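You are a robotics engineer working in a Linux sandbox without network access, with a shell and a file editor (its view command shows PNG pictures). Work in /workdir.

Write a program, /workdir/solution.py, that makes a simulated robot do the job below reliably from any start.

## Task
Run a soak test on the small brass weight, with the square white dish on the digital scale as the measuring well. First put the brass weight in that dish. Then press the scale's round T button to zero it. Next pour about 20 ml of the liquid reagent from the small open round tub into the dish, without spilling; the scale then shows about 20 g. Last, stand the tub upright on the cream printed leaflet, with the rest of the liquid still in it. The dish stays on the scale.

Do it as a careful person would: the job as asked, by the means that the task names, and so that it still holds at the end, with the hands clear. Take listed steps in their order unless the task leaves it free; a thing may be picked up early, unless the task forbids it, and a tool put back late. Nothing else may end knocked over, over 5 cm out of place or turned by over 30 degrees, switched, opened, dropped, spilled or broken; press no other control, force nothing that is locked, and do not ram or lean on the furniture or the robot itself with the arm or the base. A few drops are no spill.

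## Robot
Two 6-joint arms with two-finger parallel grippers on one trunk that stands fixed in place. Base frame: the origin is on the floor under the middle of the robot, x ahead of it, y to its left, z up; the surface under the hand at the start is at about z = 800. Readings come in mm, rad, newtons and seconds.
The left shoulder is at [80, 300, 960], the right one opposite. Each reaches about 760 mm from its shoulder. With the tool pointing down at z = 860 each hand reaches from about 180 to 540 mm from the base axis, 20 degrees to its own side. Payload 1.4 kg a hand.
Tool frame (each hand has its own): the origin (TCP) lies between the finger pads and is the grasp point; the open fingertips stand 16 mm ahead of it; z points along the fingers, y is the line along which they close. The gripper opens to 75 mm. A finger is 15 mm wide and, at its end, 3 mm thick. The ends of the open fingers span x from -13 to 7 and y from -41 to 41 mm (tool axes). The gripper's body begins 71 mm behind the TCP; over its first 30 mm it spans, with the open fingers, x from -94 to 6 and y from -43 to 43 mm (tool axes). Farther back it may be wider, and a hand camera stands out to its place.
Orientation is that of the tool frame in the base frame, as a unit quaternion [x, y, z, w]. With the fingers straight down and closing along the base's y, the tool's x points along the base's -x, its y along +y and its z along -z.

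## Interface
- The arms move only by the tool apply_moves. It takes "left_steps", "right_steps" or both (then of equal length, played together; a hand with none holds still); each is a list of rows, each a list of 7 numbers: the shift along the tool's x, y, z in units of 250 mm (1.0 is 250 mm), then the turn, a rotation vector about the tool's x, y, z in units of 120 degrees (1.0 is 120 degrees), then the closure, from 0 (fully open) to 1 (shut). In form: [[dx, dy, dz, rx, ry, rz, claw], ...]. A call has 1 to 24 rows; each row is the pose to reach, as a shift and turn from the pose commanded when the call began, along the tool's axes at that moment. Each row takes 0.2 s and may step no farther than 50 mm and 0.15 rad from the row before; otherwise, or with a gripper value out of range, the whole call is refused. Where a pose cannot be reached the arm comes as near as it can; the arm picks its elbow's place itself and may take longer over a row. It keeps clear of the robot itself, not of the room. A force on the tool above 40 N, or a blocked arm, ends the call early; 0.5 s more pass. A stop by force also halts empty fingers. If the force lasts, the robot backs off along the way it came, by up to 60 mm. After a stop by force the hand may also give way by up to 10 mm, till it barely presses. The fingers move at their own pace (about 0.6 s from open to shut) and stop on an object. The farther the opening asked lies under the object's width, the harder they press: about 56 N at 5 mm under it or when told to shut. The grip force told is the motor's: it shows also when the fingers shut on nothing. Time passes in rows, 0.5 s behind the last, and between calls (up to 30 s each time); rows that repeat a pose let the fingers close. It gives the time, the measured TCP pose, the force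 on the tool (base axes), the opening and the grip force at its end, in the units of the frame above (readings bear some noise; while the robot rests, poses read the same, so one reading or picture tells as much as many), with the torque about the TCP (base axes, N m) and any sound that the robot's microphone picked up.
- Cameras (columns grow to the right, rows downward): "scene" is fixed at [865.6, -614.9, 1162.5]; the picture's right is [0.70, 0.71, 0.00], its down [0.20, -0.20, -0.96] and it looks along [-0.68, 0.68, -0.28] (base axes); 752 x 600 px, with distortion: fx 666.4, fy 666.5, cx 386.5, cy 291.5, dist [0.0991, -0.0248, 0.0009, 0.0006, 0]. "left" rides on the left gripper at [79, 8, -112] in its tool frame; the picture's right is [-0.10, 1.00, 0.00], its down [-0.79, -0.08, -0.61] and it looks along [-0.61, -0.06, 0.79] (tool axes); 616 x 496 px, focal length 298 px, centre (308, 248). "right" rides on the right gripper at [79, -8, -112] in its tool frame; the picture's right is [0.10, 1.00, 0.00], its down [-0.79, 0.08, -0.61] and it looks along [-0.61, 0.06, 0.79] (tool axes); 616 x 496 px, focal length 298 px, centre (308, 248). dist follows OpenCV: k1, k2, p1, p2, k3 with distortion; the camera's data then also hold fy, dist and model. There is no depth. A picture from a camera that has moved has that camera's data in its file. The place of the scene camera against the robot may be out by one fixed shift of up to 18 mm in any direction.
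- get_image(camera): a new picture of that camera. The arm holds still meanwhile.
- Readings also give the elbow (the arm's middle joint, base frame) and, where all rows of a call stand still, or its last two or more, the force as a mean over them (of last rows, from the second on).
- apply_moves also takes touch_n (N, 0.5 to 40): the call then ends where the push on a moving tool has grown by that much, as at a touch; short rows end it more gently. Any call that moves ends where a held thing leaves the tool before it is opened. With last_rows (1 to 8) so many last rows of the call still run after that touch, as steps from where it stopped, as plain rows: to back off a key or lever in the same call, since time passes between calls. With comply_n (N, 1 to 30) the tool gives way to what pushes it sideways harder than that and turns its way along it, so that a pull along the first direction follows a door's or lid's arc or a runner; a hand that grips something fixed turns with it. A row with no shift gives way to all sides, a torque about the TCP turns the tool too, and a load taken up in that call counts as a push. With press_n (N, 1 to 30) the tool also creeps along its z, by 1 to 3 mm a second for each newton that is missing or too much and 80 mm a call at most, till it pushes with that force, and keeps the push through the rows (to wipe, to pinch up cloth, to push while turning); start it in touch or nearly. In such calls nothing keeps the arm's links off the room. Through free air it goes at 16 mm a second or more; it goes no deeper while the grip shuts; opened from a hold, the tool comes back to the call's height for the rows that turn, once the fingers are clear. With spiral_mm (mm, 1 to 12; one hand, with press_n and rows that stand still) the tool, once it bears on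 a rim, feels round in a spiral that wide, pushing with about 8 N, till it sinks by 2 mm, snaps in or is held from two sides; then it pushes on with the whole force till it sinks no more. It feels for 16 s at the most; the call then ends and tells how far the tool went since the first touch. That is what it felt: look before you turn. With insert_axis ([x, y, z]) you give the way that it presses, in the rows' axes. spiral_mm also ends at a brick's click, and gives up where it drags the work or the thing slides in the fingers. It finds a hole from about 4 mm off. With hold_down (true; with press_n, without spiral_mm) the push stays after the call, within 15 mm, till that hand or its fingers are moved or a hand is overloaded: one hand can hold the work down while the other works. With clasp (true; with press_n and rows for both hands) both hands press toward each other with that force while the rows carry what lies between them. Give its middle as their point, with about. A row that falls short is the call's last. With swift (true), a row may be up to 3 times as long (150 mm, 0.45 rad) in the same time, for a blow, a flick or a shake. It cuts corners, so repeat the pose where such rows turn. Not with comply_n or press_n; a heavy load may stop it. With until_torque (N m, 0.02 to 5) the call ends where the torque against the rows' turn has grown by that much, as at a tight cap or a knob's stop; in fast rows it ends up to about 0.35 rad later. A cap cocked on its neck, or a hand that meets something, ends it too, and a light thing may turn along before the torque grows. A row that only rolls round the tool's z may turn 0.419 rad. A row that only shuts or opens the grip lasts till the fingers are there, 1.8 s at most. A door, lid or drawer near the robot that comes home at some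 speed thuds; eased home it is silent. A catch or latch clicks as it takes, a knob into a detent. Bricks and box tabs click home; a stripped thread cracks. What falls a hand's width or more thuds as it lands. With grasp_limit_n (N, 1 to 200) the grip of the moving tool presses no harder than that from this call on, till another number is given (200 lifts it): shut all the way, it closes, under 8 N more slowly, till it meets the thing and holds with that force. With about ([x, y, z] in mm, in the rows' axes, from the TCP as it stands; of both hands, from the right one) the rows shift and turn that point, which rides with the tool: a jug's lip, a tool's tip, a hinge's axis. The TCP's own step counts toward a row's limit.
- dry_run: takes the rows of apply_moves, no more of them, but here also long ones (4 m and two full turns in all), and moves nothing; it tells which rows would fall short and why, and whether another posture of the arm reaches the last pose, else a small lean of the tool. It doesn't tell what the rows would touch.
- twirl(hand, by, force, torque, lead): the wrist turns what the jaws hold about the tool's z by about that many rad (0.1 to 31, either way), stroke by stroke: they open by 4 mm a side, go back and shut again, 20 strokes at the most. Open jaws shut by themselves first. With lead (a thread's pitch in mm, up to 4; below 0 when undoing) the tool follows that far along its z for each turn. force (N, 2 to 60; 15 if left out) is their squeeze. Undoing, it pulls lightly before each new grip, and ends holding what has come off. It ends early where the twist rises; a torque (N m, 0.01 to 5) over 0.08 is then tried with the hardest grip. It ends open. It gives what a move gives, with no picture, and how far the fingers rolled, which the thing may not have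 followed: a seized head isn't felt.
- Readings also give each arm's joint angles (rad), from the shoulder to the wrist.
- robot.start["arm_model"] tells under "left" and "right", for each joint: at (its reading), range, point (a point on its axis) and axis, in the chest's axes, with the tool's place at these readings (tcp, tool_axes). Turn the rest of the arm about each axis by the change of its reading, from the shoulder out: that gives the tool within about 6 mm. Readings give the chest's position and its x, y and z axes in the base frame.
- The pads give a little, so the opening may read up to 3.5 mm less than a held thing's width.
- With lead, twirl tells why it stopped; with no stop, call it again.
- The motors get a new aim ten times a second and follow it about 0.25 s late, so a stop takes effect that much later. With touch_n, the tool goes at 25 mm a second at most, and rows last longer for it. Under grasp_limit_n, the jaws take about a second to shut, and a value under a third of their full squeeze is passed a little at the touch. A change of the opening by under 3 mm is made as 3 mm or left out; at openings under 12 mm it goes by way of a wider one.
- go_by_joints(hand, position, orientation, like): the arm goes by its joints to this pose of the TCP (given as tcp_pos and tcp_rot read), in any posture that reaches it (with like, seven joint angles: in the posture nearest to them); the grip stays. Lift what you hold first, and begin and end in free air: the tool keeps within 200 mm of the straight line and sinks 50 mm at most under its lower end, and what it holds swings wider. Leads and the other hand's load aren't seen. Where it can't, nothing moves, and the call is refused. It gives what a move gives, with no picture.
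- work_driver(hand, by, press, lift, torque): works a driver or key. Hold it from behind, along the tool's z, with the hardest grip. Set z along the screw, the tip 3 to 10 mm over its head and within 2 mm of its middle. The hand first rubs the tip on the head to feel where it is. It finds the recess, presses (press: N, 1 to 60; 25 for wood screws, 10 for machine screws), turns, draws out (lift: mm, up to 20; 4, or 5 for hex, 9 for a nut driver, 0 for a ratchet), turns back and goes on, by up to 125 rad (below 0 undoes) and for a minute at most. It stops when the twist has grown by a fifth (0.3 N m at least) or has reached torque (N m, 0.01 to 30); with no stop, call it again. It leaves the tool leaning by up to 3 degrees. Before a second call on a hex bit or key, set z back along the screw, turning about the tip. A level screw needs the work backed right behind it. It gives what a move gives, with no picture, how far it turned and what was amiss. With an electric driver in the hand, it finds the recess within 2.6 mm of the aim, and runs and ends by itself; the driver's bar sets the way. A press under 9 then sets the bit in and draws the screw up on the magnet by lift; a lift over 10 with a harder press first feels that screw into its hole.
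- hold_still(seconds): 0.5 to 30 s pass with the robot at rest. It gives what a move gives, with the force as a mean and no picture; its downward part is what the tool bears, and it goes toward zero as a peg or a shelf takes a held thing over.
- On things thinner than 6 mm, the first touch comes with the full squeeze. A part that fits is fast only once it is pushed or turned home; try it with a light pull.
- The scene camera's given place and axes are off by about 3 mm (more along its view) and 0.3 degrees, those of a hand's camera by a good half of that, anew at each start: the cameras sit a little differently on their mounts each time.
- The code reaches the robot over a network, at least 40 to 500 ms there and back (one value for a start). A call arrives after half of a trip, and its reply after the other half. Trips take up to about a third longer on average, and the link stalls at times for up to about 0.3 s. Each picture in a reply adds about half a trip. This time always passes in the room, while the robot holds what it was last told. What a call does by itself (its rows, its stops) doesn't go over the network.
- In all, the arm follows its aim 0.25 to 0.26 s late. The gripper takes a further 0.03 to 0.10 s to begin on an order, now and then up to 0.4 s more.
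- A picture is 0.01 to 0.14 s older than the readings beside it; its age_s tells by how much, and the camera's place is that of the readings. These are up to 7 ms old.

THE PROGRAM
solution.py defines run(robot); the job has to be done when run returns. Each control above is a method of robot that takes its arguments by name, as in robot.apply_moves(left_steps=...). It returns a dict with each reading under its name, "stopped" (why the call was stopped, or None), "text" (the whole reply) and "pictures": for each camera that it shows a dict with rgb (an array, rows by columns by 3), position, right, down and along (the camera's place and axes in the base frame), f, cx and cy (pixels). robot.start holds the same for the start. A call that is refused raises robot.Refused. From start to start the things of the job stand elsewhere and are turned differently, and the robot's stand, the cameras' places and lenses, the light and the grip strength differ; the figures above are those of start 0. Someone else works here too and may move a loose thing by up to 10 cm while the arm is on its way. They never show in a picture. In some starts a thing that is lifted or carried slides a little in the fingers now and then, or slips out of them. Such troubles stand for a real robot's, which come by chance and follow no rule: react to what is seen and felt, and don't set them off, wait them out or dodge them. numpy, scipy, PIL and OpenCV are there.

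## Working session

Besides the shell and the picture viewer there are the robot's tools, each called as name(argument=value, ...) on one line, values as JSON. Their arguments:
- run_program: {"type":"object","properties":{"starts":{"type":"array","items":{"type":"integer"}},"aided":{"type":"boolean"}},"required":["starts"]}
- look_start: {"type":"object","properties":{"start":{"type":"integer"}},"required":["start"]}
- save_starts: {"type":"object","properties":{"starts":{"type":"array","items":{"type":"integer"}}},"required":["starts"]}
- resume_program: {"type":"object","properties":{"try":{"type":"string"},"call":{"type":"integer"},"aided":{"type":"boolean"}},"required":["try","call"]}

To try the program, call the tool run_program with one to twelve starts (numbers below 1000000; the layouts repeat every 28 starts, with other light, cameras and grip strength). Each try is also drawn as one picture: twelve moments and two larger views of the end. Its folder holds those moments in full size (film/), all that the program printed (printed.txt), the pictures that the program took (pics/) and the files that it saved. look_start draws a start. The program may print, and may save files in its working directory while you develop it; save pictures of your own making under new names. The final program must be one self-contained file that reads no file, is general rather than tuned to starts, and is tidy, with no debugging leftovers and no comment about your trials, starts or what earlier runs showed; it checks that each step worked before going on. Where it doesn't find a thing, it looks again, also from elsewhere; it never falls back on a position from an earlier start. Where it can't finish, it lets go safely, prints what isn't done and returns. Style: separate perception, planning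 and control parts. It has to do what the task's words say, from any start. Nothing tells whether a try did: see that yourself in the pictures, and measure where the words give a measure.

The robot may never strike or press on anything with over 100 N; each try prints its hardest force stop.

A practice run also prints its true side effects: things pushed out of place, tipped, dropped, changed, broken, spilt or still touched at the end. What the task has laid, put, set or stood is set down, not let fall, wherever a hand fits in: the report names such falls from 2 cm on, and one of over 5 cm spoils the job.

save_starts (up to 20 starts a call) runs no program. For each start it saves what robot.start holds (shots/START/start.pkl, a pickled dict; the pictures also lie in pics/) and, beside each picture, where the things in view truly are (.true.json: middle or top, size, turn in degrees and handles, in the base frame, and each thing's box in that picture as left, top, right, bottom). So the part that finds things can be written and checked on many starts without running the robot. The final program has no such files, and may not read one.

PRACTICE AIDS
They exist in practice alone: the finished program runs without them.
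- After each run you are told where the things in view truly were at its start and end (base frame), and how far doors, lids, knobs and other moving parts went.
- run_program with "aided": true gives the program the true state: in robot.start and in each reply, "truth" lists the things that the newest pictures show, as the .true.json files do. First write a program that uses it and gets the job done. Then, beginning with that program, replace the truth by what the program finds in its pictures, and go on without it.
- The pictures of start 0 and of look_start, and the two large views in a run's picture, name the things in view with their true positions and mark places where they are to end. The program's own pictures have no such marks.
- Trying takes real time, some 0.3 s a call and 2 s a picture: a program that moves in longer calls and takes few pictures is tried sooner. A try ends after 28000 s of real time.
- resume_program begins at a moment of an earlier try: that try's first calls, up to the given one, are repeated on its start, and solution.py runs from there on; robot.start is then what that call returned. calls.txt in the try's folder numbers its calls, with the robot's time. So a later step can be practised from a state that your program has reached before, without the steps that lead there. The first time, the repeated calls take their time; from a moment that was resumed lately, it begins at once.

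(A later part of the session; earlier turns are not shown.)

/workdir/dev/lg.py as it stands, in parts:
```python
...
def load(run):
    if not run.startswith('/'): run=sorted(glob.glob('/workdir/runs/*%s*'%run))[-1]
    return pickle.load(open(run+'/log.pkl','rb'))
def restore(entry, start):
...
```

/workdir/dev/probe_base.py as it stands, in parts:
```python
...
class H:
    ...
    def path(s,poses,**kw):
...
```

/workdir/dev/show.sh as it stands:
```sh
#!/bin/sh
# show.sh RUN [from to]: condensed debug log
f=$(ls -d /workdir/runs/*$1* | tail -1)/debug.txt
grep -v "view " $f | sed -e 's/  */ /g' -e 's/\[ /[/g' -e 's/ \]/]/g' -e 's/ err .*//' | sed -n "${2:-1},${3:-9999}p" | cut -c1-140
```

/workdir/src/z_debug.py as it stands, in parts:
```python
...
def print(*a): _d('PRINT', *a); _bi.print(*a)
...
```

run_program(starts=[200,201,202,203,204,205,206,207])

```text
start 200: the program ran to its end; ended at 265 s after 198 calls; force stops 0; side effects: none; picture: runs/013_start200/film.png
truly, at the start (base frame, mm): brass ballast weight middle [446.0, -242.0, 807.0], turned -88.0 degrees; parts dish middle [570.0, 0.0, 829.0], turned 0.0 degrees; kitchen scale tare button middle [605.0, -86.0, 819.0], slid to -0.0 (shut 0.0, open 2.0); ballast tub middle [352.0, 115.0, 829.0], turned -150.0 degrees; instruction leaflet middle [690.0, 240.0, 800.0], its own corners [[578.0, 304.0, 800.0], [593.0, 154.0, 800.0], [802.0, 176.0, 800.0], [787.0, 326.0, 800.0]], 100% lying open; pod motor middle [664.0, -314.0, 823.0], turned 0.0 degrees; toothed track middle [660.0, -315.0, 802.0], slid to -0.0 (shut -130.0, open 140.0); kitchen scale middle [550.0, 0.0, 809.0], turned 0.0 degrees; charger plug middle [610.0, -581.0, 805.0], turned 0.0 degrees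; tail lead middle [784.0, -296.0, 804.0]
truly, at the end (base frame, mm): brass ballast weight middle [554.0, -2.0, 829.0], turned -66.0 degrees; parts dish middle [563.0, 4.0, 829.0], turned 0.0 degrees; kitchen scale tare button middle [605.0, -86.0, 819.0], slid to -0.0 (shut 0.0, open 2.0); ballast tub middle [696.0, 238.0, 829.0], turned -126.0 degrees; instruction leaflet middle [691.0, 240.0, 800.0], its own corners [[579.0, 303.0, 800.0], [595.0, 154.0, 800.0], [804.0, 177.0, 800.0], [787.0, 326.0, 800.0]], 100% lying open; pod motor middle [664.0, -314.0, 823.0], turned 0.0 degrees; toothed track middle [660.0, -315.0, 802.0], slid to -0.0 (shut -130.0, open 140.0)
truly, parts that move: kitchen scale tare button slides from 0 (shut) to 2 (open) mm: -0 at the start, -0 to 2 on the way, -0 at the end; toothed track slides from -130 (shut) to 140 (open) mm: -0 at the start, -0 to -0 on the way, -0 at the end; tail left key slides from 0 (shut) to 2 (open) mm: -0 at the start, -0 to -0 on the way, -0 at the end; tail right key slides from 0 (shut) to 2 (open) mm: -0 at the start, -0 to -0 on the way, -0 at the end; rocker arm turns from 0 (shut) to 35 (open) degrees: -0 at the start, -0 to -0 on the way, -0 at the end; climb key slides from 0 (shut) to 2 (open) mm: -0 at the start, -0 to -0 on the way, -0 at the end; battery lid turns from 0 (shut) to 105 (open) degrees: -0 at the start, -0 to -0 on the way, -0 at the end; channel switch slides from 0 (shut) to 8 (open) mm: 8 at the start, 8 to 8 on the way, 8 at the end
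Trying to pour 20 g into the dish: the display cannot be followed.
Done; the scale shows 20 g.

start 201: the program ran to its end; ended at 58 s after 37 calls; force stops 0; side effects: none; picture: runs/013_start201/film.png
truly, at the start (base frame, mm): brass ballast weight middle [271.0, -328.0, 807.0], turned 39.0 degrees; parts dish middle [520.0, -150.0, 829.0], turned 0.0 degrees; kitchen scale tare button middle [555.0, -236.0, 819.0], slid to -0.0 (shut 0.0, open 2.0); ballast tub middle [419.0, 114.0, 829.0], turned -8.0 degrees; instruction leaflet middle [640.0, 90.0, 800.0], its own corners [[528.0, 154.0, 800.0], [543.0, 4.0, 800.0], [752.0, 26.0, 800.0], [737.0, 176.0, 800.0]], 100% lying open; kitchen scale middle [500.0, -150.0, 809.0], turned 0.0 degrees; toothed track middle [610.0, -465.0, 802.0], slid to -0.0 (shut -130.0, open 140.0); tail lead middle [734.0, -446.0, 804.0]; sponge middle [740.0, 560.0, 876.0]; sticky tab middle [827.0, 222.0, 801.0], turned 8.0 degrees
truly, at the end (base frame, mm): brass ballast weight middle [271.0, -328.0, 807.0], turned 39.0 degrees; parts dish middle [520.0, -150.0, 829.0], turned 0.0 degrees; kitchen scale tare button middle [555.0, -236.0, 819.0], slid to -0.0 (shut 0.0, open 2.0); ballast tub middle [419.0, 114.0, 829.0], turned -8.0 degrees; instruction leaflet middle [640.0, 90.0, 800.0], its own corners [[528.0, 154.0, 800.0], [543.0, 4.0, 800.0], [752.0, 26.0, 800.0], [737.0, 176.0, 800.0]], 100% lying open; kitchen scale middle [500.0, -150.0, 809.0], turned 0.0 degrees; pod motor middle [614.0, -464.0, 823.0], turned 0.0 degrees
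truly, parts that move: kitchen scale tare button slides from 0 (shut) to 2 (open) mm: -0 at the start, -0 to -0 on the way, -0 at the end; toothed track slides from -130 (shut) to 140 (open) mm: -0 at the start, -0 to -0 on the way, -0 at the end; tail left key slides from 0 (shut) to 2 (open) mm: -0 at the start, -0 to -0 on the way, -0 at the end
Trying to put the weight in the dish: the right hand has not got where it was sent.
Trying to put the weight in the dish: the right hand has not got where it was sent.
Trying to put the weight in the dish: the right hand has not got where it was sent.
Trying to put the weight in the dish: the right hand has not got where it was sent.
Trying to put the weight in the dish: the right hand has not got where it was sent.
Trying to put the weight in the dish: the right hand has not got where it was sent.
Trying to put the weight in the dish: the right hand has not got where it was sent.
Trying to put the weight in the dish: the right hand has not got where it was sent.
Trying to put the weight in the dish: the right hand has not got where it was sent.
Trying to put the weight in the dish: the right hand has not got where it was sent.
Trying to put the weight in the dish: the right hand has not got where it was sent.
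Trying to put the weight in the dish: the right hand has not got where it was sent.
Trying to clear the hands: the right hand has not got where it was sent.
Trying to clear the hands: the right hand has not got where it was sent.
Trying to clear the hands: the right hand has not got where it was sent.
Trying to clear the hands: the right hand has not got where it was sent.
Trying to clear the hands: the right hand has not got where it was sent.
Trying to clear the hands: the right hand has not got where it was sent.
Trying to clear the hands: the right hand has not got where it was sent.
Trying to clear the hands: the right hand has not got where it was sent.
Trying to clear the hands: the right hand has not got where it was sent.
Trying to clear the hands: the right hand has not got where it was sent.
Trying to clear the hands: the right hand has not got where it was sent.
Trying to clear the hands: the right hand has not got where it was sent.
Not done: put the weight in the dish; zero the scale; pour 20 g into the dish; stand the tub on the leaflet; clear the hands.

start 202: the program ran to its end; ended at 270 s after 185 calls; force stops 0; side effects: none; picture: runs/013_start202/film.png
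truly, at the start (base frame, mm): brass ballast weight middle [525.0, -421.0, 807.0], turned 127.0 degrees; parts dish middle [570.0, -150.0, 829.0], turned 0.0 degrees; kitchen scale tare button middle [605.0, -236.0, 819.0], slid to -0.0 (shut 0.0, open 2.0); ballast tub middle [503.0, 98.0, 829.0], turned -113.0 degrees; instruction leaflet middle [690.0, 90.0, 800.0], its own corners [[578.0, 154.0, 800.0], [593.0, 4.0, 800.0], [802.0, 26.0, 800.0], [787.0, 176.0, 800.0]], 100% lying open; pod motor middle [664.0, -464.0, 823.0], turned 0.0 degrees; toothed track middle [660.0, -465.0, 802.0], slid to -0.0 (shut -130.0, open 140.0)
truly, at the end (base frame, mm): brass ballast weight middle [559.0, -152.0, 829.0], turned 160.0 degrees; parts dish middle [570.0, -150.0, 829.0], turned 0.0 degrees; kitchen scale tare button middle [605.0, -236.0, 819.0], slid to -0.0 (shut 0.0, open 2.0); ballast tub middle [692.0, 88.0, 829.0], turned -107.0 degrees; instruction leaflet middle [690.0, 90.0, 800.0], its own corners [[578.0, 154.0, 800.0], [593.0, 4.0, 800.0], [802.0, 26.0, 800.0], [787.0, 176.0, 800.0]], 100% lying open; kitchen scale middle [550.0, -150.0, 809.0], turned 0.0 degrees; pod power switch middle [657.0, -456.0, 843.0], slid to 0.0 (shut 0.0, open 6.0); pod motor middle [664.0, -464.0, 823.0], turned 0.0 degrees; toothed track middle [660.0, -465.0, 802.0], slid to -0.0 (shut -130.0, open 140.0)
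truly, parts that move: kitchen scale tare button slides from 0 (shut) to 2 (open) mm: -0 at the start, -0 to 2 on the way, -0 at the end; toothed track slides from -130 (shut) to 140 (open) mm: -0 at the start, -0 to -0 on the way, -0 at the end; tail left key slides from 0 (shut) to 2 (open) mm: -0 at the start, -0 to -0 on the way, -0 at the end; tail right key slides from 0 (shut) to 2 (open) mm: -0 at the start, -0 to -0 on the way, -0 at the end; rocker arm turns from 0 (shut) to 35 (open) degrees: -0 at the start, -0 to -0 on the way, -0 at the end; battery lid turns from 0 (shut) to 105 (open) degrees: -0 at the start, -0 to -0 on the way, -0 at the end; pod power switch slides from 0 (shut) to 6 (open) mm: 0 at the start, 0 to 0 on the way, 0 at the end; channel switch slides from 0 (shut) to 8 (open) mm: 8 at the start, 8 to 8 on the way, 8 at the end
Trying to pour 20 g into the dish: the display cannot be followed.
Done; the scale shows 21 g.

start 203: the program ran to its end; ended at 403 s after 393 calls; force stops 0; side effects: none; picture: runs/013_start203/film.png
truly, at the start (base frame, mm): brass ballast weight middle [407.0, -377.0, 807.0], turned -169.0 degrees; parts dish middle [520.0, -150.0, 829.0], turned 0.0 degrees; kitchen scale tare button middle [555.0, -236.0, 819.0], slid to -0.0 (shut 0.0, open 2.0); ballast tub middle [391.0, 89.0, 829.0], turned -172.0 degrees; instruction leaflet middle [640.0, 90.0, 800.0], its own corners [[528.0, 154.0, 800.0], [543.0, 4.0, 800.0], [752.0, 26.0, 800.0], [737.0, 176.0, 800.0]], 100% lying open; kitchen scale middle [500.0, -150.0, 809.0], turned 0.0 degrees; pod motor middle [614.0, -464.0, 823.0], turned 0.0 degrees; toothed track middle [610.0, -465.0, 802.0], slid to -0.0 (shut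 -130.0, open 140.0); tail lead middle [734.0, -446.0, 804.0]; sponge middle [740.0, 560.0, 876.0]; sticky tab middle [827.0, 222.0, 801.0], turned 8.0 degrees
truly, at the end (base frame, mm): brass ballast weight middle [508.0, -153.0, 829.0], turned -139.0 degrees; parts dish middle [520.0, -148.0, 829.0], turned 0.0 degrees; kitchen scale tare button middle [555.0, -236.0, 819.0], slid to -0.0 (shut 0.0, open 2.0); ballast tub middle [645.0, 88.0, 829.0], turned -160.0 degrees; instruction leaflet middle [641.0, 90.0, 800.0], its own corners [[528.0, 153.0, 800.0], [545.0, 4.0, 800.0], [753.0, 26.0, 800.0], [737.0, 175.0, 800.0]], 100% lying open; kitchen scale middle [500.0, -150.0, 809.0], turned 0.0 degrees; pod motor middle [614.0, -464.0, 823.0], turned 0.0 degrees; toothed track middle [610.0, -465.0, 802.0], slid to -0.0 (shut -130.0, open 140.0)
truly, parts that move: kitchen scale tare button slides from 0 (shut) to 2 (open) mm: -0 at the start, -0 to 2 on the way, -0 at the end; toothed track slides from -130 (shut) to 140 (open) mm: -0 at the start, -0 to -0 on the way, -0 at the end; tail left key slides from 0 (shut) to 2 (open) mm: -0 at the start, -0 to -0 on the way, -0 at the end; rocker arm turns from 0 (shut) to 35 (open) degrees: -0 at the start, -0 to -0 on the way, -0 at the end; battery lid turns from 0 (shut) to 105 (open) degrees: -0 at the start, -0 to -0 on the way, -0 at the end; tail right key slides from 0 (shut) to 2 (open) mm: -0 at the start, -0 to -0 on the way, -0 at the end; channel switch slides from 0 (shut) to 8 (open) mm: 8 at the start, 8 to 8 on the way, 8 at the end; remote power switch slides from 0 (shut) to 8 (open) mm: 0 at the start, 0 to 0 on the way, 0 at the end
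Trying to pour 20 g into the dish: the display cannot be followed.
Done; the scale shows 22 g.

start 204: the program ran to its end; ended at 357 s after 182 calls; force stops 0; side effects: none; picture: runs/013_start204/film.png
truly, at the start (base frame, mm): brass ballast weight middle [305.0, -176.0, 807.0], turned 27.0 degrees; parts dish middle [520.0, -50.0, 829.0], turned 0.0 degrees; kitchen scale tare button middle [555.0, -136.0, 819.0], slid to -0.0 (shut 0.0, open 2.0); ballast tub middle [313.0, 141.0, 829.0], turned 32.0 degrees; instruction leaflet middle [640.0, 190.0, 800.0], its own corners [[528.0, 254.0, 800.0], [543.0, 104.0, 800.0], [752.0, 126.0, 800.0], [737.0, 276.0, 800.0]], 100% lying open; pod motor middle [614.0, -364.0, 823.0], turned 0.0 degrees; toothed track middle [610.0, -365.0, 802.0], slid to -0.0 (shut -130.0, open 140.0); kitchen scale middle [500.0, -50.0, 809.0], turned 0.0 degrees; tail lead middle [734.0, -346.0, 804.0]; charger plug middle [560.0, -631.0, 805.0], turned 0.0 degrees; tail left key middle [808.0, -262.0, 831.0], slid to -0.0 (shut 0.0, open 2.0); tail right key middle [830.0, -262.0, 831.0], slid to -0.0 (shut 0.0, open 2.0); sticky tab middle [827.0, 322.0, 801.0], turned 8.0 degrees; release card middle [830.0, 300.0, 800.0], turned 8.0 degrees; rocker arm middle [810.0, -460.0, 840.0], turned to -0.0 degrees (shut 0.0, open 35.0); sticky tab middle [833.0, 278.0, 801.0], turned 8.0 degrees
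truly, at the end (base frame, mm): brass ballast weight middle [524.0, -65.0, 829.0], turned 23.0 degrees; parts dish middle [521.0, -53.0, 829.0], turned 0.0 degrees; kitchen scale tare button middle [555.0, -136.0, 819.0], slid to -0.0 (shut 0.0, open 2.0); ballast tub middle [313.0, 141.0, 829.0], turned 32.0 degrees; instruction leaflet middle [640.0, 190.0, 800.0], its own corners [[528.0, 254.0, 800.0], [543.0, 104.0, 800.0], [752.0, 126.0, 800.0], [737.0, 276.0, 800.0]], 100% lying open; pod motor middle [614.0, -364.0, 823.0], turned 0.0 degrees; toothed track middle [610.0, -365.0, 802.0], slid to -0.0 (shut -130.0, open 140.0); kitchen scale middle [500.0, -50.0, 809.0], turned 0.0 degrees; charger plug middle [560.0, -631.0, 805.0], turned 0.0 degrees
truly, parts that move: kitchen scale tare button slides from 0 (shut) to 2 (open) mm: -0 at the start, -0 to -0 on the way, -0 at the end; toothed track slides from -130 (shut) to 140 (open) mm: -0 at the start, -0 to -0 on the way, -0 at the end; tail left key slides from 0 (shut) to 2 (open) mm: -0 at the start, -0 to -0 on the way, -0 at the end; tail right key slides from 0 (shut) to 2 (open) mm: -0 at the start, -0 to -0 on the way, -0 at the end; rocker arm turns from 0 (shut) to 35 (open) degrees: -0 at the start, -0 to -0 on the way, -0 at the end; channel switch slides from 0 (shut) to 8 (open) mm: 8 at the start, 8 to 8 on the way, 8 at the end; remote power switch slides from 0 (shut) to 8 (open) mm: 0 at the start, 0 to 0 on the way, 0 at the end; battery lid turns from 0 (shut) to 105 (open) degrees: -0 at the start, -0 to -0 on the way, -0 at the end
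Trying to zero the scale: the right camera does not find the scale.
Trying to zero the scale: the right camera does not find the scale.
Trying to zero the scale: the right camera does not find the scale.
Trying to zero the scale: the right camera does not find the scale.
Trying to zero the scale: the right camera does not find the scale.
Trying to zero the scale: the right camera does not find the scale.
Trying to zero the scale: the right camera does not find the scale.
Trying to zero the scale: the right camera does not find the scale.
Trying to zero the scale: the right camera does not find the scale.
Trying to zero the scale: the right camera does not find the scale.
Trying to zero the scale: the right camera does not find the scale.
Trying to zero the scale: the right camera does not find the scale.
Not done: zero the scale; pour 20 g into the dish; stand the tub on the leaflet.

start 205: the program ran to its end; ended at 306 s after 139 calls; force stops 0; side effects: none; picture: runs/013_start205/film.png
truly, at the start (base frame, mm): brass ballast weight middle [372.0, -176.0, 807.0], turned 129.0 degrees; parts dish middle [520.0, -50.0, 829.0], turned 0.0 degrees; kitchen scale tare button middle [555.0, -136.0, 819.0], slid to -0.0 (shut 0.0, open 2.0); ballast tub middle [301.0, 126.0, 829.0], turned 50.0 degrees; instruction leaflet middle [640.0, 190.0, 800.0], its own corners [[528.0, 254.0, 800.0], [543.0, 104.0, 800.0], [752.0, 126.0, 800.0], [737.0, 276.0, 800.0]], 100% lying open; pod motor middle [614.0, -364.0, 823.0], turned 0.0 degrees; toothed track middle [610.0, -365.0, 802.0], slid to -0.0 (shut -130.0, open 140.0); kitchen scale middle [500.0, -50.0, 809.0], turned 0.0 degrees; tail lead middle [734.0, -346.0, 804.0]; tail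 left key middle [808.0, -262.0, 831.0], slid to -0.0 (shut 0.0, open 2.0); tail right key middle [830.0, -262.0, 831.0], slid to -0.0 (shut 0.0, open 2.0)
truly, at the end (base frame, mm): brass ballast weight middle [372.0, -176.0, 807.0], turned 129.0 degrees; parts dish middle [520.0, -50.0, 829.0], turned 0.0 degrees; kitchen scale tare button middle [555.0, -136.0, 819.0], slid to -0.0 (shut 0.0, open 2.0); ballast tub middle [301.0, 126.0, 829.0], turned 50.0 degrees; instruction leaflet middle [640.0, 190.0, 800.0], its own corners [[528.0, 254.0, 800.0], [543.0, 104.0, 800.0], [752.0, 126.0, 800.0], [737.0, 276.0, 800.0]], 100% lying open; pod motor middle [614.0, -364.0, 823.0], turned 0.0 degrees; toothed track middle [610.0, -365.0, 802.0], slid to -0.0 (shut -130.0, open 140.0); kitchen scale middle [500.0, -50.0, 809.0], turned 0.0 degrees
truly, parts that move: kitchen scale tare button slides from 0 (shut) to 2 (open) mm: -0 at the start, -0 to -0 on the way, -0 at the end; toothed track slides from -130 (shut) to 140 (open) mm: -0 at the start, -0 to -0 on the way, -0 at the end; tail left key slides from 0 (shut) to 2 (open) mm: -0 at the start, -0 to -0 on the way, -0 at the end; tail right key slides from 0 (shut) to 2 (open) mm: -0 at the start, -0 to -0 on the way, -0 at the end
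Trying to put the weight in the dish: the right camera does not find the dish.
Trying to put the weight in the dish: the right camera does not find the dish.
Trying to put the weight in the dish: the right camera does not find the dish.
Trying to put the weight in the dish: the right camera does not find the dish.
Trying to put the weight in the dish: the right camera does not find the dish.
Trying to put the weight in the dish: the right camera does not find the dish.
Trying to put the weight in the dish: the right camera does not find the dish.
Trying to put the weight in the dish: the right camera does not find the dish.
Trying to put the weight in the dish: the right camera does not find the dish.
Trying to put the weight in the dish: the right camera does not find the dish.
Trying to put the weight in the dish: the right camera does not find the dish.
Trying to put the weight in the dish: the right camera does not find the dish.
Not done: put the weight in the dish; zero the scale; pour 20 g into the dish; stand the tub on the leaflet.

start 206: the program ran to its end; ended at 328 s after 203 calls; force stops 0; side effects: none; picture: runs/013_start206/film.png
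truly, at the start (base frame, mm): brass ballast weight middle [298.0, -379.0, 807.0], turned -114.0 degrees; parts dish middle [470.0, -200.0, 829.0], turned 0.0 degrees; kitchen scale tare button middle [505.0, -286.0, 819.0], slid to -0.0 (shut 0.0, open 2.0); ballast tub middle [355.0, -19.0, 829.0], turned -45.0 degrees; instruction leaflet middle [590.0, 40.0, 800.0], its own corners [[478.0, 104.0, 800.0], [493.0, -46.0, 800.0], [702.0, -24.0, 800.0], [687.0, 126.0, 800.0]], 100% lying open; kitchen scale middle [450.0, -200.0, 809.0], turned 0.0 degrees; pod power switch middle [557.0, -506.0, 843.0], slid to 0.0 (shut 0.0, open 6.0); pod motor middle [564.0, -514.0, 823.0], turned 0.0 degrees; toothed track middle [560.0, -515.0, 802.0], slid to -0.0 (shut -130.0, open 140.0); tail lead middle [684.0, -496.0, 804.0]; sponge middle [690.0, 510.0, 876.0]; sticky tab middle [777.0, 172.0, 801.0], turned 8.0 degrees; release card middle [780.0, 150.0, 800.0], turned 8.0 degrees; sticky tab middle [783.0, 128.0, 801.0], turned 8.0 degrees; yellow tail fin middle [830.0, -240.0, 803.0], turned 0.0 degrees
truly, at the end (base frame, mm): brass ballast weight middle [459.0, -208.0, 829.0], turned -83.0 degrees; parts dish middle [471.0, -206.0, 829.0], turned 0.0 degrees; kitchen scale tare button middle [505.0, -286.0, 819.0], slid to -0.0 (shut 0.0, open 2.0); ballast tub middle [594.0, 38.0, 829.0], turned -24.0 degrees; instruction leaflet middle [591.0, 39.0, 800.0], its own corners [[479.0, 103.0, 800.0], [495.0, -46.0, 800.0], [704.0, -24.0, 800.0], [688.0, 125.0, 800.0]], 100% lying open; kitchen scale middle [450.0, -200.0, 809.0], turned 0.0 degrees; pod motor middle [564.0, -514.0, 823.0], turned 0.0 degrees; toothed track middle [560.0, -515.0, 802.0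], slid to -0.0 (shut -130.0, open 140.0)
truly, parts that move: kitchen scale tare button slides from 0 (shut) to 2 (open) mm: -0 at the start, -0 to 2 on the way, -0 at the end; pod power switch slides from 0 (shut) to 6 (open) mm: 0 at the start, 0 to 0 on the way, 0 at the end; toothed track slides from -130 (shut) to 140 (open) mm: -0 at the start, -0 to -0 on the way, -0 at the end; tail left key slides from 0 (shut) to 2 (open) mm: -0 at the start, -0 to -0 on the way, -0 at the end; battery lid turns from 0 (shut) to 105 (open) degrees: -0 at the start, -0 to -0 on the way, -0 at the end; tail right key slides from 0 (shut) to 2 (open) mm: -0 at the start, -0 to -0 on the way, -0 at the end; channel switch slides from 0 (shut) to 8 (open) mm: 8 at the start, 8 to 8 on the way, 8 at the end; remote power switch slides from 0 (shut) to 8 (open) mm: 0 at the start, 0 to 0 on the way, 0 at the end
Done; the scale shows 20 g.

start 207: the program ran to its end; ended at 231 s after 175 calls; force stops 0; side effects: none; picture: runs/013_start207/film.png
truly, at the start (base frame, mm): brass ballast weight middle [447.0, -339.0, 807.0], turned -140.0 degrees; parts dish middle [520.0, -150.0, 829.0], turned 0.0 degrees; kitchen scale tare button middle [555.0, -236.0, 819.0], slid to -0.0 (shut 0.0, open 2.0); ballast tub middle [377.0, 32.0, 829.0], turned -46.0 degrees; instruction leaflet middle [640.0, 90.0, 800.0], its own corners [[528.0, 154.0, 800.0], [543.0, 4.0, 800.0], [752.0, 26.0, 800.0], [737.0, 176.0, 800.0]], 100% lying open; kitchen scale middle [500.0, -150.0, 809.0], turned 0.0 degrees; toothed track middle [610.0, -465.0, 802.0], slid to -0.0 (shut -130.0, open 140.0); sponge middle [740.0, 560.0, 876.0]; sticky tab middle [827.0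, 222.0, 801.0], turned 8.0 degrees
truly, at the end (base frame, mm): brass ballast weight middle [509.0, -151.0, 829.0], turned -115.0 degrees; parts dish middle [520.0, -150.0, 829.0], turned 0.0 degrees; kitchen scale tare button middle [555.0, -236.0, 819.0], slid to -0.0 (shut 0.0, open 2.0); ballast tub middle [644.0, 88.0, 829.0], turned -26.0 degrees; instruction leaflet middle [642.0, 90.0, 800.0], its own corners [[529.0, 153.0, 800.0], [545.0, 4.0, 800.0], [754.0, 26.0, 800.0], [738.0, 175.0, 800.0]], 100% lying open; kitchen scale middle [500.0, -150.0, 809.0], turned 0.0 degrees; pod motor middle [614.0, -464.0, 823.0], turned 0.0 degrees; toothed track middle [610.0, -465.0, 802.0], slid to -0.0 (shut -130.0, open 140.0)
truly, parts that move: kitchen scale tare button slides from 0 (shut) to 2 (open) mm: -0 at the start, -0 to 2 on the way, -0 at the end; toothed track slides from -130 (shut) to 140 (open) mm: -0 at the start, -0 to -0 on the way, -0 at the end; tail left key slides from 0 (shut) to 2 (open) mm: -0 at the start, -0 to -0 on the way, -0 at the end; tail right key slides from 0 (shut) to 2 (open) mm: -0 at the start, -0 to -0 on the way, -0 at the end; battery lid turns from 0 (shut) to 105 (open) degrees: -0 at the start, -0 to -0 on the way, -0 at the end; rocker arm turns from 0 (shut) to 35 (open) degrees: -0 at the start, -0 to -0 on the way, -0 at the end; channel switch slides from 0 (shut) to 8 (open) mm: 8 at the start, 8 to 8 on the way, 8 at the end; remote power switch slides from 0 (shut) to 8 (open) mm: 0 at the start, 0 to 0 on the way, 0 at the end
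Done; the scale shows 20 g.
```

```bash
cd /workdir; dev/show.sh 013_start201 1 45; echo ======; dev/show.sh 013_start205 1 60
```

```text
 saw scene scale 0.86/1.00 [504.4 -153.6]
 saw scene dish 1.00/1.00 [525.1 -154.1]
 saw scene leaflet 1.00/0.89 [645.9 84.]
 saw scene tub 0.93/1.00 [425.4 108.2]
 saw scene weight 1.00/1.00 [273.7 -331.9]
6.2 move right [398.2 -302.3 950.] left [1.5 0.2 0.5] [0. -0.3 0.1] w 75.0 q3 1.43 F [0.2, 0.2, -1.7]
7.9 move left [396.7 297.1 950.] left [1.3 -0.3 1.9] [-0. -0.2 -0.1] w 75.0 q3 1.44 F [-0.3, 0.7, -2.6]
10.4 move right [336. -210.6 1090.] left [-1.8 -0.1 -1.6] [-0.4 0.3 -0.] w 75.0 q3 1.43 F [-0.3, -1.2, -1.5]
 saw right leaflet 1.00/0.78 [640.1 84.9]
 saw right scale 0.99/0.91 [499. -154.1]
 saw right dish 1.00/1.00 [519.3 -153.9]
 saw right leaflet 1.00/0.78 [639.6 84.3]
 saw right tub 0.90/1.00 [419.3 109.2]
14.0 move left [336. 210.2 1090.] left [0.1 -1. -2.5] [0.3 0.1 0.] w 75.0 q3 1.42 F [0.1, 0.9, -2.6]
 saw left leaflet 1.00/1.00 [640.5 86.1]
 saw left scale 0.97/0.76 [499.3 -151.3]
 saw left dish 1.00/1.00 [519.7 -151.4]
 saw left leaflet 1.00/1.00 [640.6 86.9]
 saw left tub 0.87/1.00 [420.6 111.5]
17.5 move left [306.4 343.2 1050.] left [-0.3 0.1 2.9] [-0.3 -0.6 0.1] w 75.0 q3 1.60 F [-0.9, -0.9, -1.3]
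19.9 move right [459.1 -163. 994.9] left [1.8 1. 0.7] [0.2 -0.6 0.2] w 75.0 q3 1.32 F [-5.3, -2.0, -1.8]
 saw right scale 0.96/0.76 [499.5 -151.6]
 saw right dish 0.95/1.00 [519.5 -151.7]
 saw right leaflet 1.00/0.79 [640.1 86.3]
 saw right tub 0.99/0.61 [419.9 111.3]
23.7 move right [253.5 -318.4 929.4] left [-0.4 -0.5 0.6] [0.2 0.4 -0.2] w 75.0 q3 2.43 F [3.1, 1.1, 1.7]
 saw right scale 0.97/0.67 [498.8 -152.2]
 saw right leaflet 1.00/0.69 [639.6 86.3]
 saw right weight 1.00/1.00 [270.4 -329.7]
 weight hand right 14.999999999999998
PRINT Trying to put the weight in the dish: the right hand has not got where it was sent.
PRINT Trying to put the weight in the dish: the right hand has not got where it was sent.
PRINT Trying to put the weight in the dish: the right hand has not got where it was sent.
PRINT Trying to put the weight in the dish: the right hand has not got where it was sent.
PRINT Trying to put the weight in the dish: the right hand has not got where it was sent.
PRINT Trying to put the weight in the dish: the right hand has not got where it was sent.
PRINT Trying to put the weight in the dish: the right hand has not got where it was sent.
PRINT Trying to put the weight in the dish: the right hand has not got where it was sent.
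PRINT Trying to put the weight in the dish: the right hand has not got where it was sent.
PRINT Trying to put the weight in the dish: the right hand has not got where it was sent.
PRINT Trying to put the weight in the dish: the right hand has not got where it was sent.
PRINT Trying to put the weight in the dish: the right hand has not got where it was sent.
PRINT Trying to clear the hands: the right hand has not got where it was sent.
PRINT Trying to clear the hands: the right hand has not got where it was sent.
PRINT Trying to clear the hands: the right hand has not got where it was sent.
======
 saw scene scale 0.98/1.00 [498.3 -44.7]
 saw scene dish 1.00/1.00 [518.1 -44.8]
 saw scene leaflet 1.00/0.87 [637.9 195.2]
 saw scene tub 0.98/1.00 [299.5 129.1]
 saw scene weight 1.00/1.00 [369.8 -171.8]
6.2 move right [398.9 -302.8 950.] left [0.6 0.1 2.] [-0.1 -0.2 0.] w 75.0 q3 1.43 F [-0.3, -0.4, -2.1]
8.0 move left [395.5 300.7 950.] left [0.2 -0.4 1.2] [-0. -0.6 -0.1] w 75.0 q3 1.42 F [-0.3, -0.4, -1.9]
10.7 move right [335.8 -210.3 1090.] left [2.2 -0.3 -3.2] [-0.1 0.6 -0.1] w 75.0 q3 1.43 F [2.1, 0.6, 0.3]
 saw right leaflet 0.82/0.61 [661.9 293.9]
 saw right dish 0.80/1.00 [510.9 -16.3]
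 saw right leaflet 0.97/0.60 [633.5 287.1]
 saw right weight 1.00/1.00 [358.1 -139.3]
17.0 move left [335.8 210.5 1090.] left [0.2 1.6 -1.2] [0.2 0.6 0.4] w 75.0 q3 1.44 F [0.2, 1.6, -1.8]
 saw left leaflet 1.00/1.00 [654.7 200.1]
 saw left dish 0.96/1.00 [519. -24.9]
 saw left leaflet 1.00/1.00 [639.8 210.4]
 saw left weight 1.00/1.00 [365.2 -152.7]
21.5 move left [306.2 343.5 1050.] left [0.8 -1.2 2.1] [-0.2 -0.6 -0.4] w 75.0 q3 1.59 F [-0.5, 0.2, 1.3]
24.4 move right [458.6 -52.7 994.9] left [-2.3 0.3 1.5] [-0.4 0.1 0.2] w 75.0 q3 0.81 F [-6.6, -5.6, -3.7]
28.4 move right [478.6 -77.8 994.9] left [-0.4 0.9 -0.4] [0.2 0. -0.] w 75.0 q3 0.67 F [1.1, 1.4, 1.7]
 saw right leaflet 0.81/0.91 [605. 256.]
 saw scene scale 0.97/1.00 [493.3 -28.5]
 saw scene dish 1.00/1.00 [513.4 -28.7]
 saw scene leaflet 1.00/0.87 [634.2 211.4]
33.7 move right [456.5 -53.5 994.9] left [0.8 0.3 12.3] [0.8 -1.4 -0.3] w 75.0 q3 0.85 F [1.4, -0.3, -0.9]
37.8 move right [476.5 -78.7 994.9] left [0.5 -0.5 -11.4] [-0.1 1.4 0.4] w 75.0 q3 0.72 F [-7.0, -4.1, -4.0]
 saw right leaflet 0.79/0.87 [603.3 256.7]
 saw right tub 0.75/0.86 [264.9 172.4]
PRINT Trying to put the weight in the dish: the right camera does not find the dish.
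43.5 move right [306.2 -343.3 1050.] left [0.4 -0.4 0.3] [-0.5 -0.3 -0.3] w 75.0 q3 1.59 F [2.5, 0.7, 1.5]
 saw scene scale 0.97/1.00 [493.2 -28.4]
 saw scene dish 1.00/1.00 [513.4 -28.6]
 saw scene leaflet 1.00/0.87 [634.2 211.7]
 saw scene tub 0.98/1.00 [295.4 147.4]
48.5 move right [456.6 -53.4 994.9] left [-0.9 -1.2 -0.3] [-0.2 0.6 0.8] w 75.0 q3 0.85 F [-4.3, -4.3, -3.2]
52.6 move right [476.5 -78.5 994.9] left [0.5 -0.3 -0.5] [0.3 -0.1 -0.3] w 75.0 q3 0.72 F [-7.1, -2.6, -3.5]
 saw right leaflet 0.81/0.95 [605.6 255.1]
 saw scene scale 0.97/1.00 [493. -28.2]
 saw scene dish 1.00/1.00 [513.2 -28.5]
 saw scene leaflet 1.00/0.87 [634. 211.8]
58.3 move right [456.4 -53.2 994.9] left [1.2 -0.1 8.4] [0.7 -1.1 -0.5] w 75.0 q3 0.85 F [1.1, 0.0, -1.5]
62.4 move right [476.3 -78.4 994.9] left [-0.3 0.2 -9.6] [-0.9 1.2 0.7] w 75.0 q3 0.74 F [0.2, 0.7, 1.1]
 saw right leaflet 0.80/0.89 [604.3 257.5]
 saw right tub 0.74/0.85 [264.8 174.2]
PRINT Trying to put the weight in the dish: the right camera does not find the dish.
68.1 move right [306.2 -343.3 1050.] left [2.5 -0.1 1.4] [0.1 -0.4 -0.5] w 75.0 q3 1.60 F [1.1, 0.3, 0.0]
 saw scene scale 0.97/1.00 [493.1 -28.1]
 saw scene dish 1.00/1.00 [513.3 -28.4]
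 saw scene leaflet 1.00/0.87 [634. 211.9]
 saw scene tub 0.98/1.00 [295.4 147.6]
73.1 move right [456.4 -53.1 994.9] left [-2.1 0.2 0.6] [-0.1 0.3 0.7] w 75.0 q3 0.84 F [-5.4, -4.5, -2.7]
77.1 move right [476.4 -78.3 994.9] left [0.5 -0.4 0.6] [0.2 -0.1 -0.4] w 75.0 q3 0.73 F [-4.9, -2.3, -2.0]
 saw right leaflet 0.79/0.95 [605.4 255.4]
 saw scene scale 0.97/1.00 [493. -28.1]
 saw scene dish 1.00/1.00 [513.2 -28.3]
 saw scene leaflet 1.00/0.87 [633.9 212.]
82.6 move right [456.3 -53.1 994.9] left [0.4 0.2 5.2] [0.4 -1. -0.3] w 75.0 q3 0.84 F [-1.3, -1.4, -2.4]
86.8 move right [476.3 -78.2 994.9] left [-1.8 -1.9 -8.6] [-0.5 1.7 0.5] w 75.0 q3 0.75 F [-1.3, -1.0, 0.8]
 saw right leaflet 0.78/0.86 [603.5 256.7]
 saw right tub 0.75/0.79 [263.8 174.1]
```

```bash
cd /workdir; cat dev/lg.py; sed -n 1,40p runs/013_start201/calls.txt | cut -c1-200
```

```text
import sys, pickle, glob; sys.path.insert(0,'/workdir')
import importlib.util, numpy as np, cv2
spec=importlib.util.spec_from_file_location('clean','/workdir/clean.py'); S=importlib.util.module_from_spec(spec); spec.loader.exec_module(S)
np.set_printoptions(suppress=True, linewidth=200, precision=2)
def load(run):
    if not run.startswith('/'): run=sorted(glob.glob('/workdir/runs/*%s*'%run))[-1]
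    return pickle.load(open(run+'/log.pkl','rb'))
def restore(entry, start):
    _,cam,rd,wd,png,free,pivot,mount,focal,centre,lens=entry[:11]
    w=S.World({s:S.Chain(start,s) for s in S.SIDES}); ch=w.chains
    w.__dict__.update(wd); w.chains=ch; w.mean=w.mean.copy(); w.cov=w.cov.copy(); w.known=set(w.known)
    pivot=S.Pose(*pivot); eye=pivot.times(S.Pose(*mount))
    pic=dict(rgb=cv2.imdecode(png,1),position=eye.p,right=eye.R[:,0],down=eye.R[:,1],along=eye.R[:,2],f=focal[0],fy=focal[1],cx=centre[0]+.5,cy=centre[1]+.5,dist=lens)
    v=S.View(cam,pic,pivot); v.free=cv2.imdecode(free,0); v.bare=v.free.copy()
    if cam!='scene':
        v.correct(np.zeros(6)); v.bare=np.ones_like(v.free)
        for part in S.hand_points(cam,rd[cam+'_width'])[:3]: v.cover(v.bare,pivot.apply(part),5)
    v.correct(w.error(cam))
    return w,v,rd
def overlay(w,v,names=('scale','dish','leaflet','tub'),k=2,mask=True,extra=()):
    im=v.rgb.copy()
    if mask: im[v.free==0]=im[v.free==0]*0.7+np.array([40,0,0])
    im=cv2.resize(im,None,fx=k,fy=k,interpolation=cv2.INTER_CUBIC)
    pts=list(extra)
    for n in names:
        if n in w.known:
            f=w.frame(n); pts.append(f.apply(S.outline_of(n,f.local(v.eye.p))[:,:3]))
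    for P in pts:
        for p in v.project(P):
            if abs(p).max()<5000: cv2.circle(im,tuple(np.round((p+.5)*k-.5).astype(int).tolist()),1,(255,0,0),-1)
    return im
def save(ims,cols,name='/workdir/pics/m.png',width=None):
    h=max(i.shape[0] for i in ims); w=max(i.shape[1] for i in ims)
    rows=-(-len(ims)//cols); out=np.zeros((rows*h,cols*w,3),np.uint8)
    for n,i in enumerate(ims):
        if i.ndim==2: i=np.dstack([i]*3)
        out[n//cols*h:n//cols*h+i.shape[0],n%cols*w:n%cols*w+i.shape[1]]=i
    if width and out.shape[1]>width: out=cv2.resize(out,None,fx=width/out.shape[1],fy=width/out.shape[1],interpolation=cv2.INTER_AREA)
    cv2.imwrite(name,out[...,::-1])
if __name__=='__main__':
    log,start=load(sys.argv[1]); ims=[]
    for i in map(int,sys.argv[2:]):
        w,v,rd=restore(log[i],start); im=overlay(w,v)
        cv2.putText(im,str(i),(5,30),0,1,(0,255,0),2); ims.append(im)
    save(ims,min(len(ims),2 if len(ims)<5 else 3),width=1500)
1 0.3 s get_image
2 6.2 s apply_moves
3 7.9 s apply_moves
4 10.4 s apply_moves
5 10.7 s get_image
6 14.0 s apply_moves
7 14.3 s get_image
8 17.5 s apply_moves
9 19.9 s apply_moves
10 20.1 s get_image
11 23.7 s apply_moves
12 24.0 s get_image
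13 26.0 s apply_moves
14 27.1 s apply_moves
15 29.5 s apply_moves
16 30.8 s apply_moves
17 32.0 s apply_moves
18 33.3 s apply_moves
19 34.5 s apply_moves
20 35.7 s apply_moves
21 36.9 s apply_moves
22 38.2 s apply_moves
23 39.5 s apply_moves
24 40.7 s apply_moves
25 41.9 s apply_moves
26 43.2 s apply_moves
27 44.5 s apply_moves
28 45.7 s apply_moves
29 47.4 s apply_moves
30 48.6 s apply_moves
31 49.9 s apply_moves
32 51.2 s apply_moves
33 52.4 s apply_moves
34 53.7 s apply_moves
35 54.9 s apply_moves
36 56.2 s apply_moves
37 57.5 s apply_moves
```

```bash
cd /workdir; python3 dev/lg.py 013_start205 0 1 2 3; python3 - <<'E'
import sys; sys.path.insert(0,'dev')
from lg import *
log,start=load('013_start201')
print(len(log)); w,v,rd=restore(log[-1],start); print({k:v for k,v in rd.items() if k.startswith('right')})
print(start['arm_model']['right'])
E
```

```text
5
{'right_tcp_pos': [259.4, -315.0, 927.7], 'right_tcp_rot': [0.054, 0.975, 0.0, 0.214], 'right_force': [3.1, 1.1, 1.7], 'right_ft_torque': [-0.01, -0.03, 0.0], 'right_width': 75.0, 'right_finger_force': 0.0, 'right_joint angles': [-0.091, -0.52, 0.0, 2.429, 0.801, 1.557, 0.021], 'right_elbow': [-51.0, -290.0, 1189.0], "right joints allow a turn about the tool's z of": [2.269, -2.269]}
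{'at': [-0.00367, 0.46635, 0.0, 1.62857, 1.04074, 1.57603, -0.00471], 'range': [[-2.58309, 3.01942], [-1.53589, 2.05949], [0.0, 0.0], [0.03491, 3.05433], [-1.53589, 1.53589], [0.03491, 3.10669], [-2.05949, 2.05949]], 'point': [[60.0, -300.0, -40.9], [80.0, -300.0, 0.0], [80.0, -300.0, 0.0], [198.7, -300.5, 235.8], [440.8, -301.4, 165.2], [480.8, -301.5, 91.4], [441.5, -301.6, 55.9]], 'axis': [[0.0, 0.0, 1.0], [0.0036, 1.0, 0.0], [0.0, 0.0, 0.0], [0.0036, 1.0, 0.0], [0.0036, 1.0, 0.0], [-1.0, 0.0036, -0.006], [0.0059, -0.0053, -1.0]], 'slides': [False, False, False, False, False, False, False], 'tcp': [398.3, -302.3, -75.4], 'tool_axes': [[-1.0, -0.0011, -0.0059], [-0.0011, 1.0, -0.0053], [0.0059, -0.0053, -1.0]]}
```

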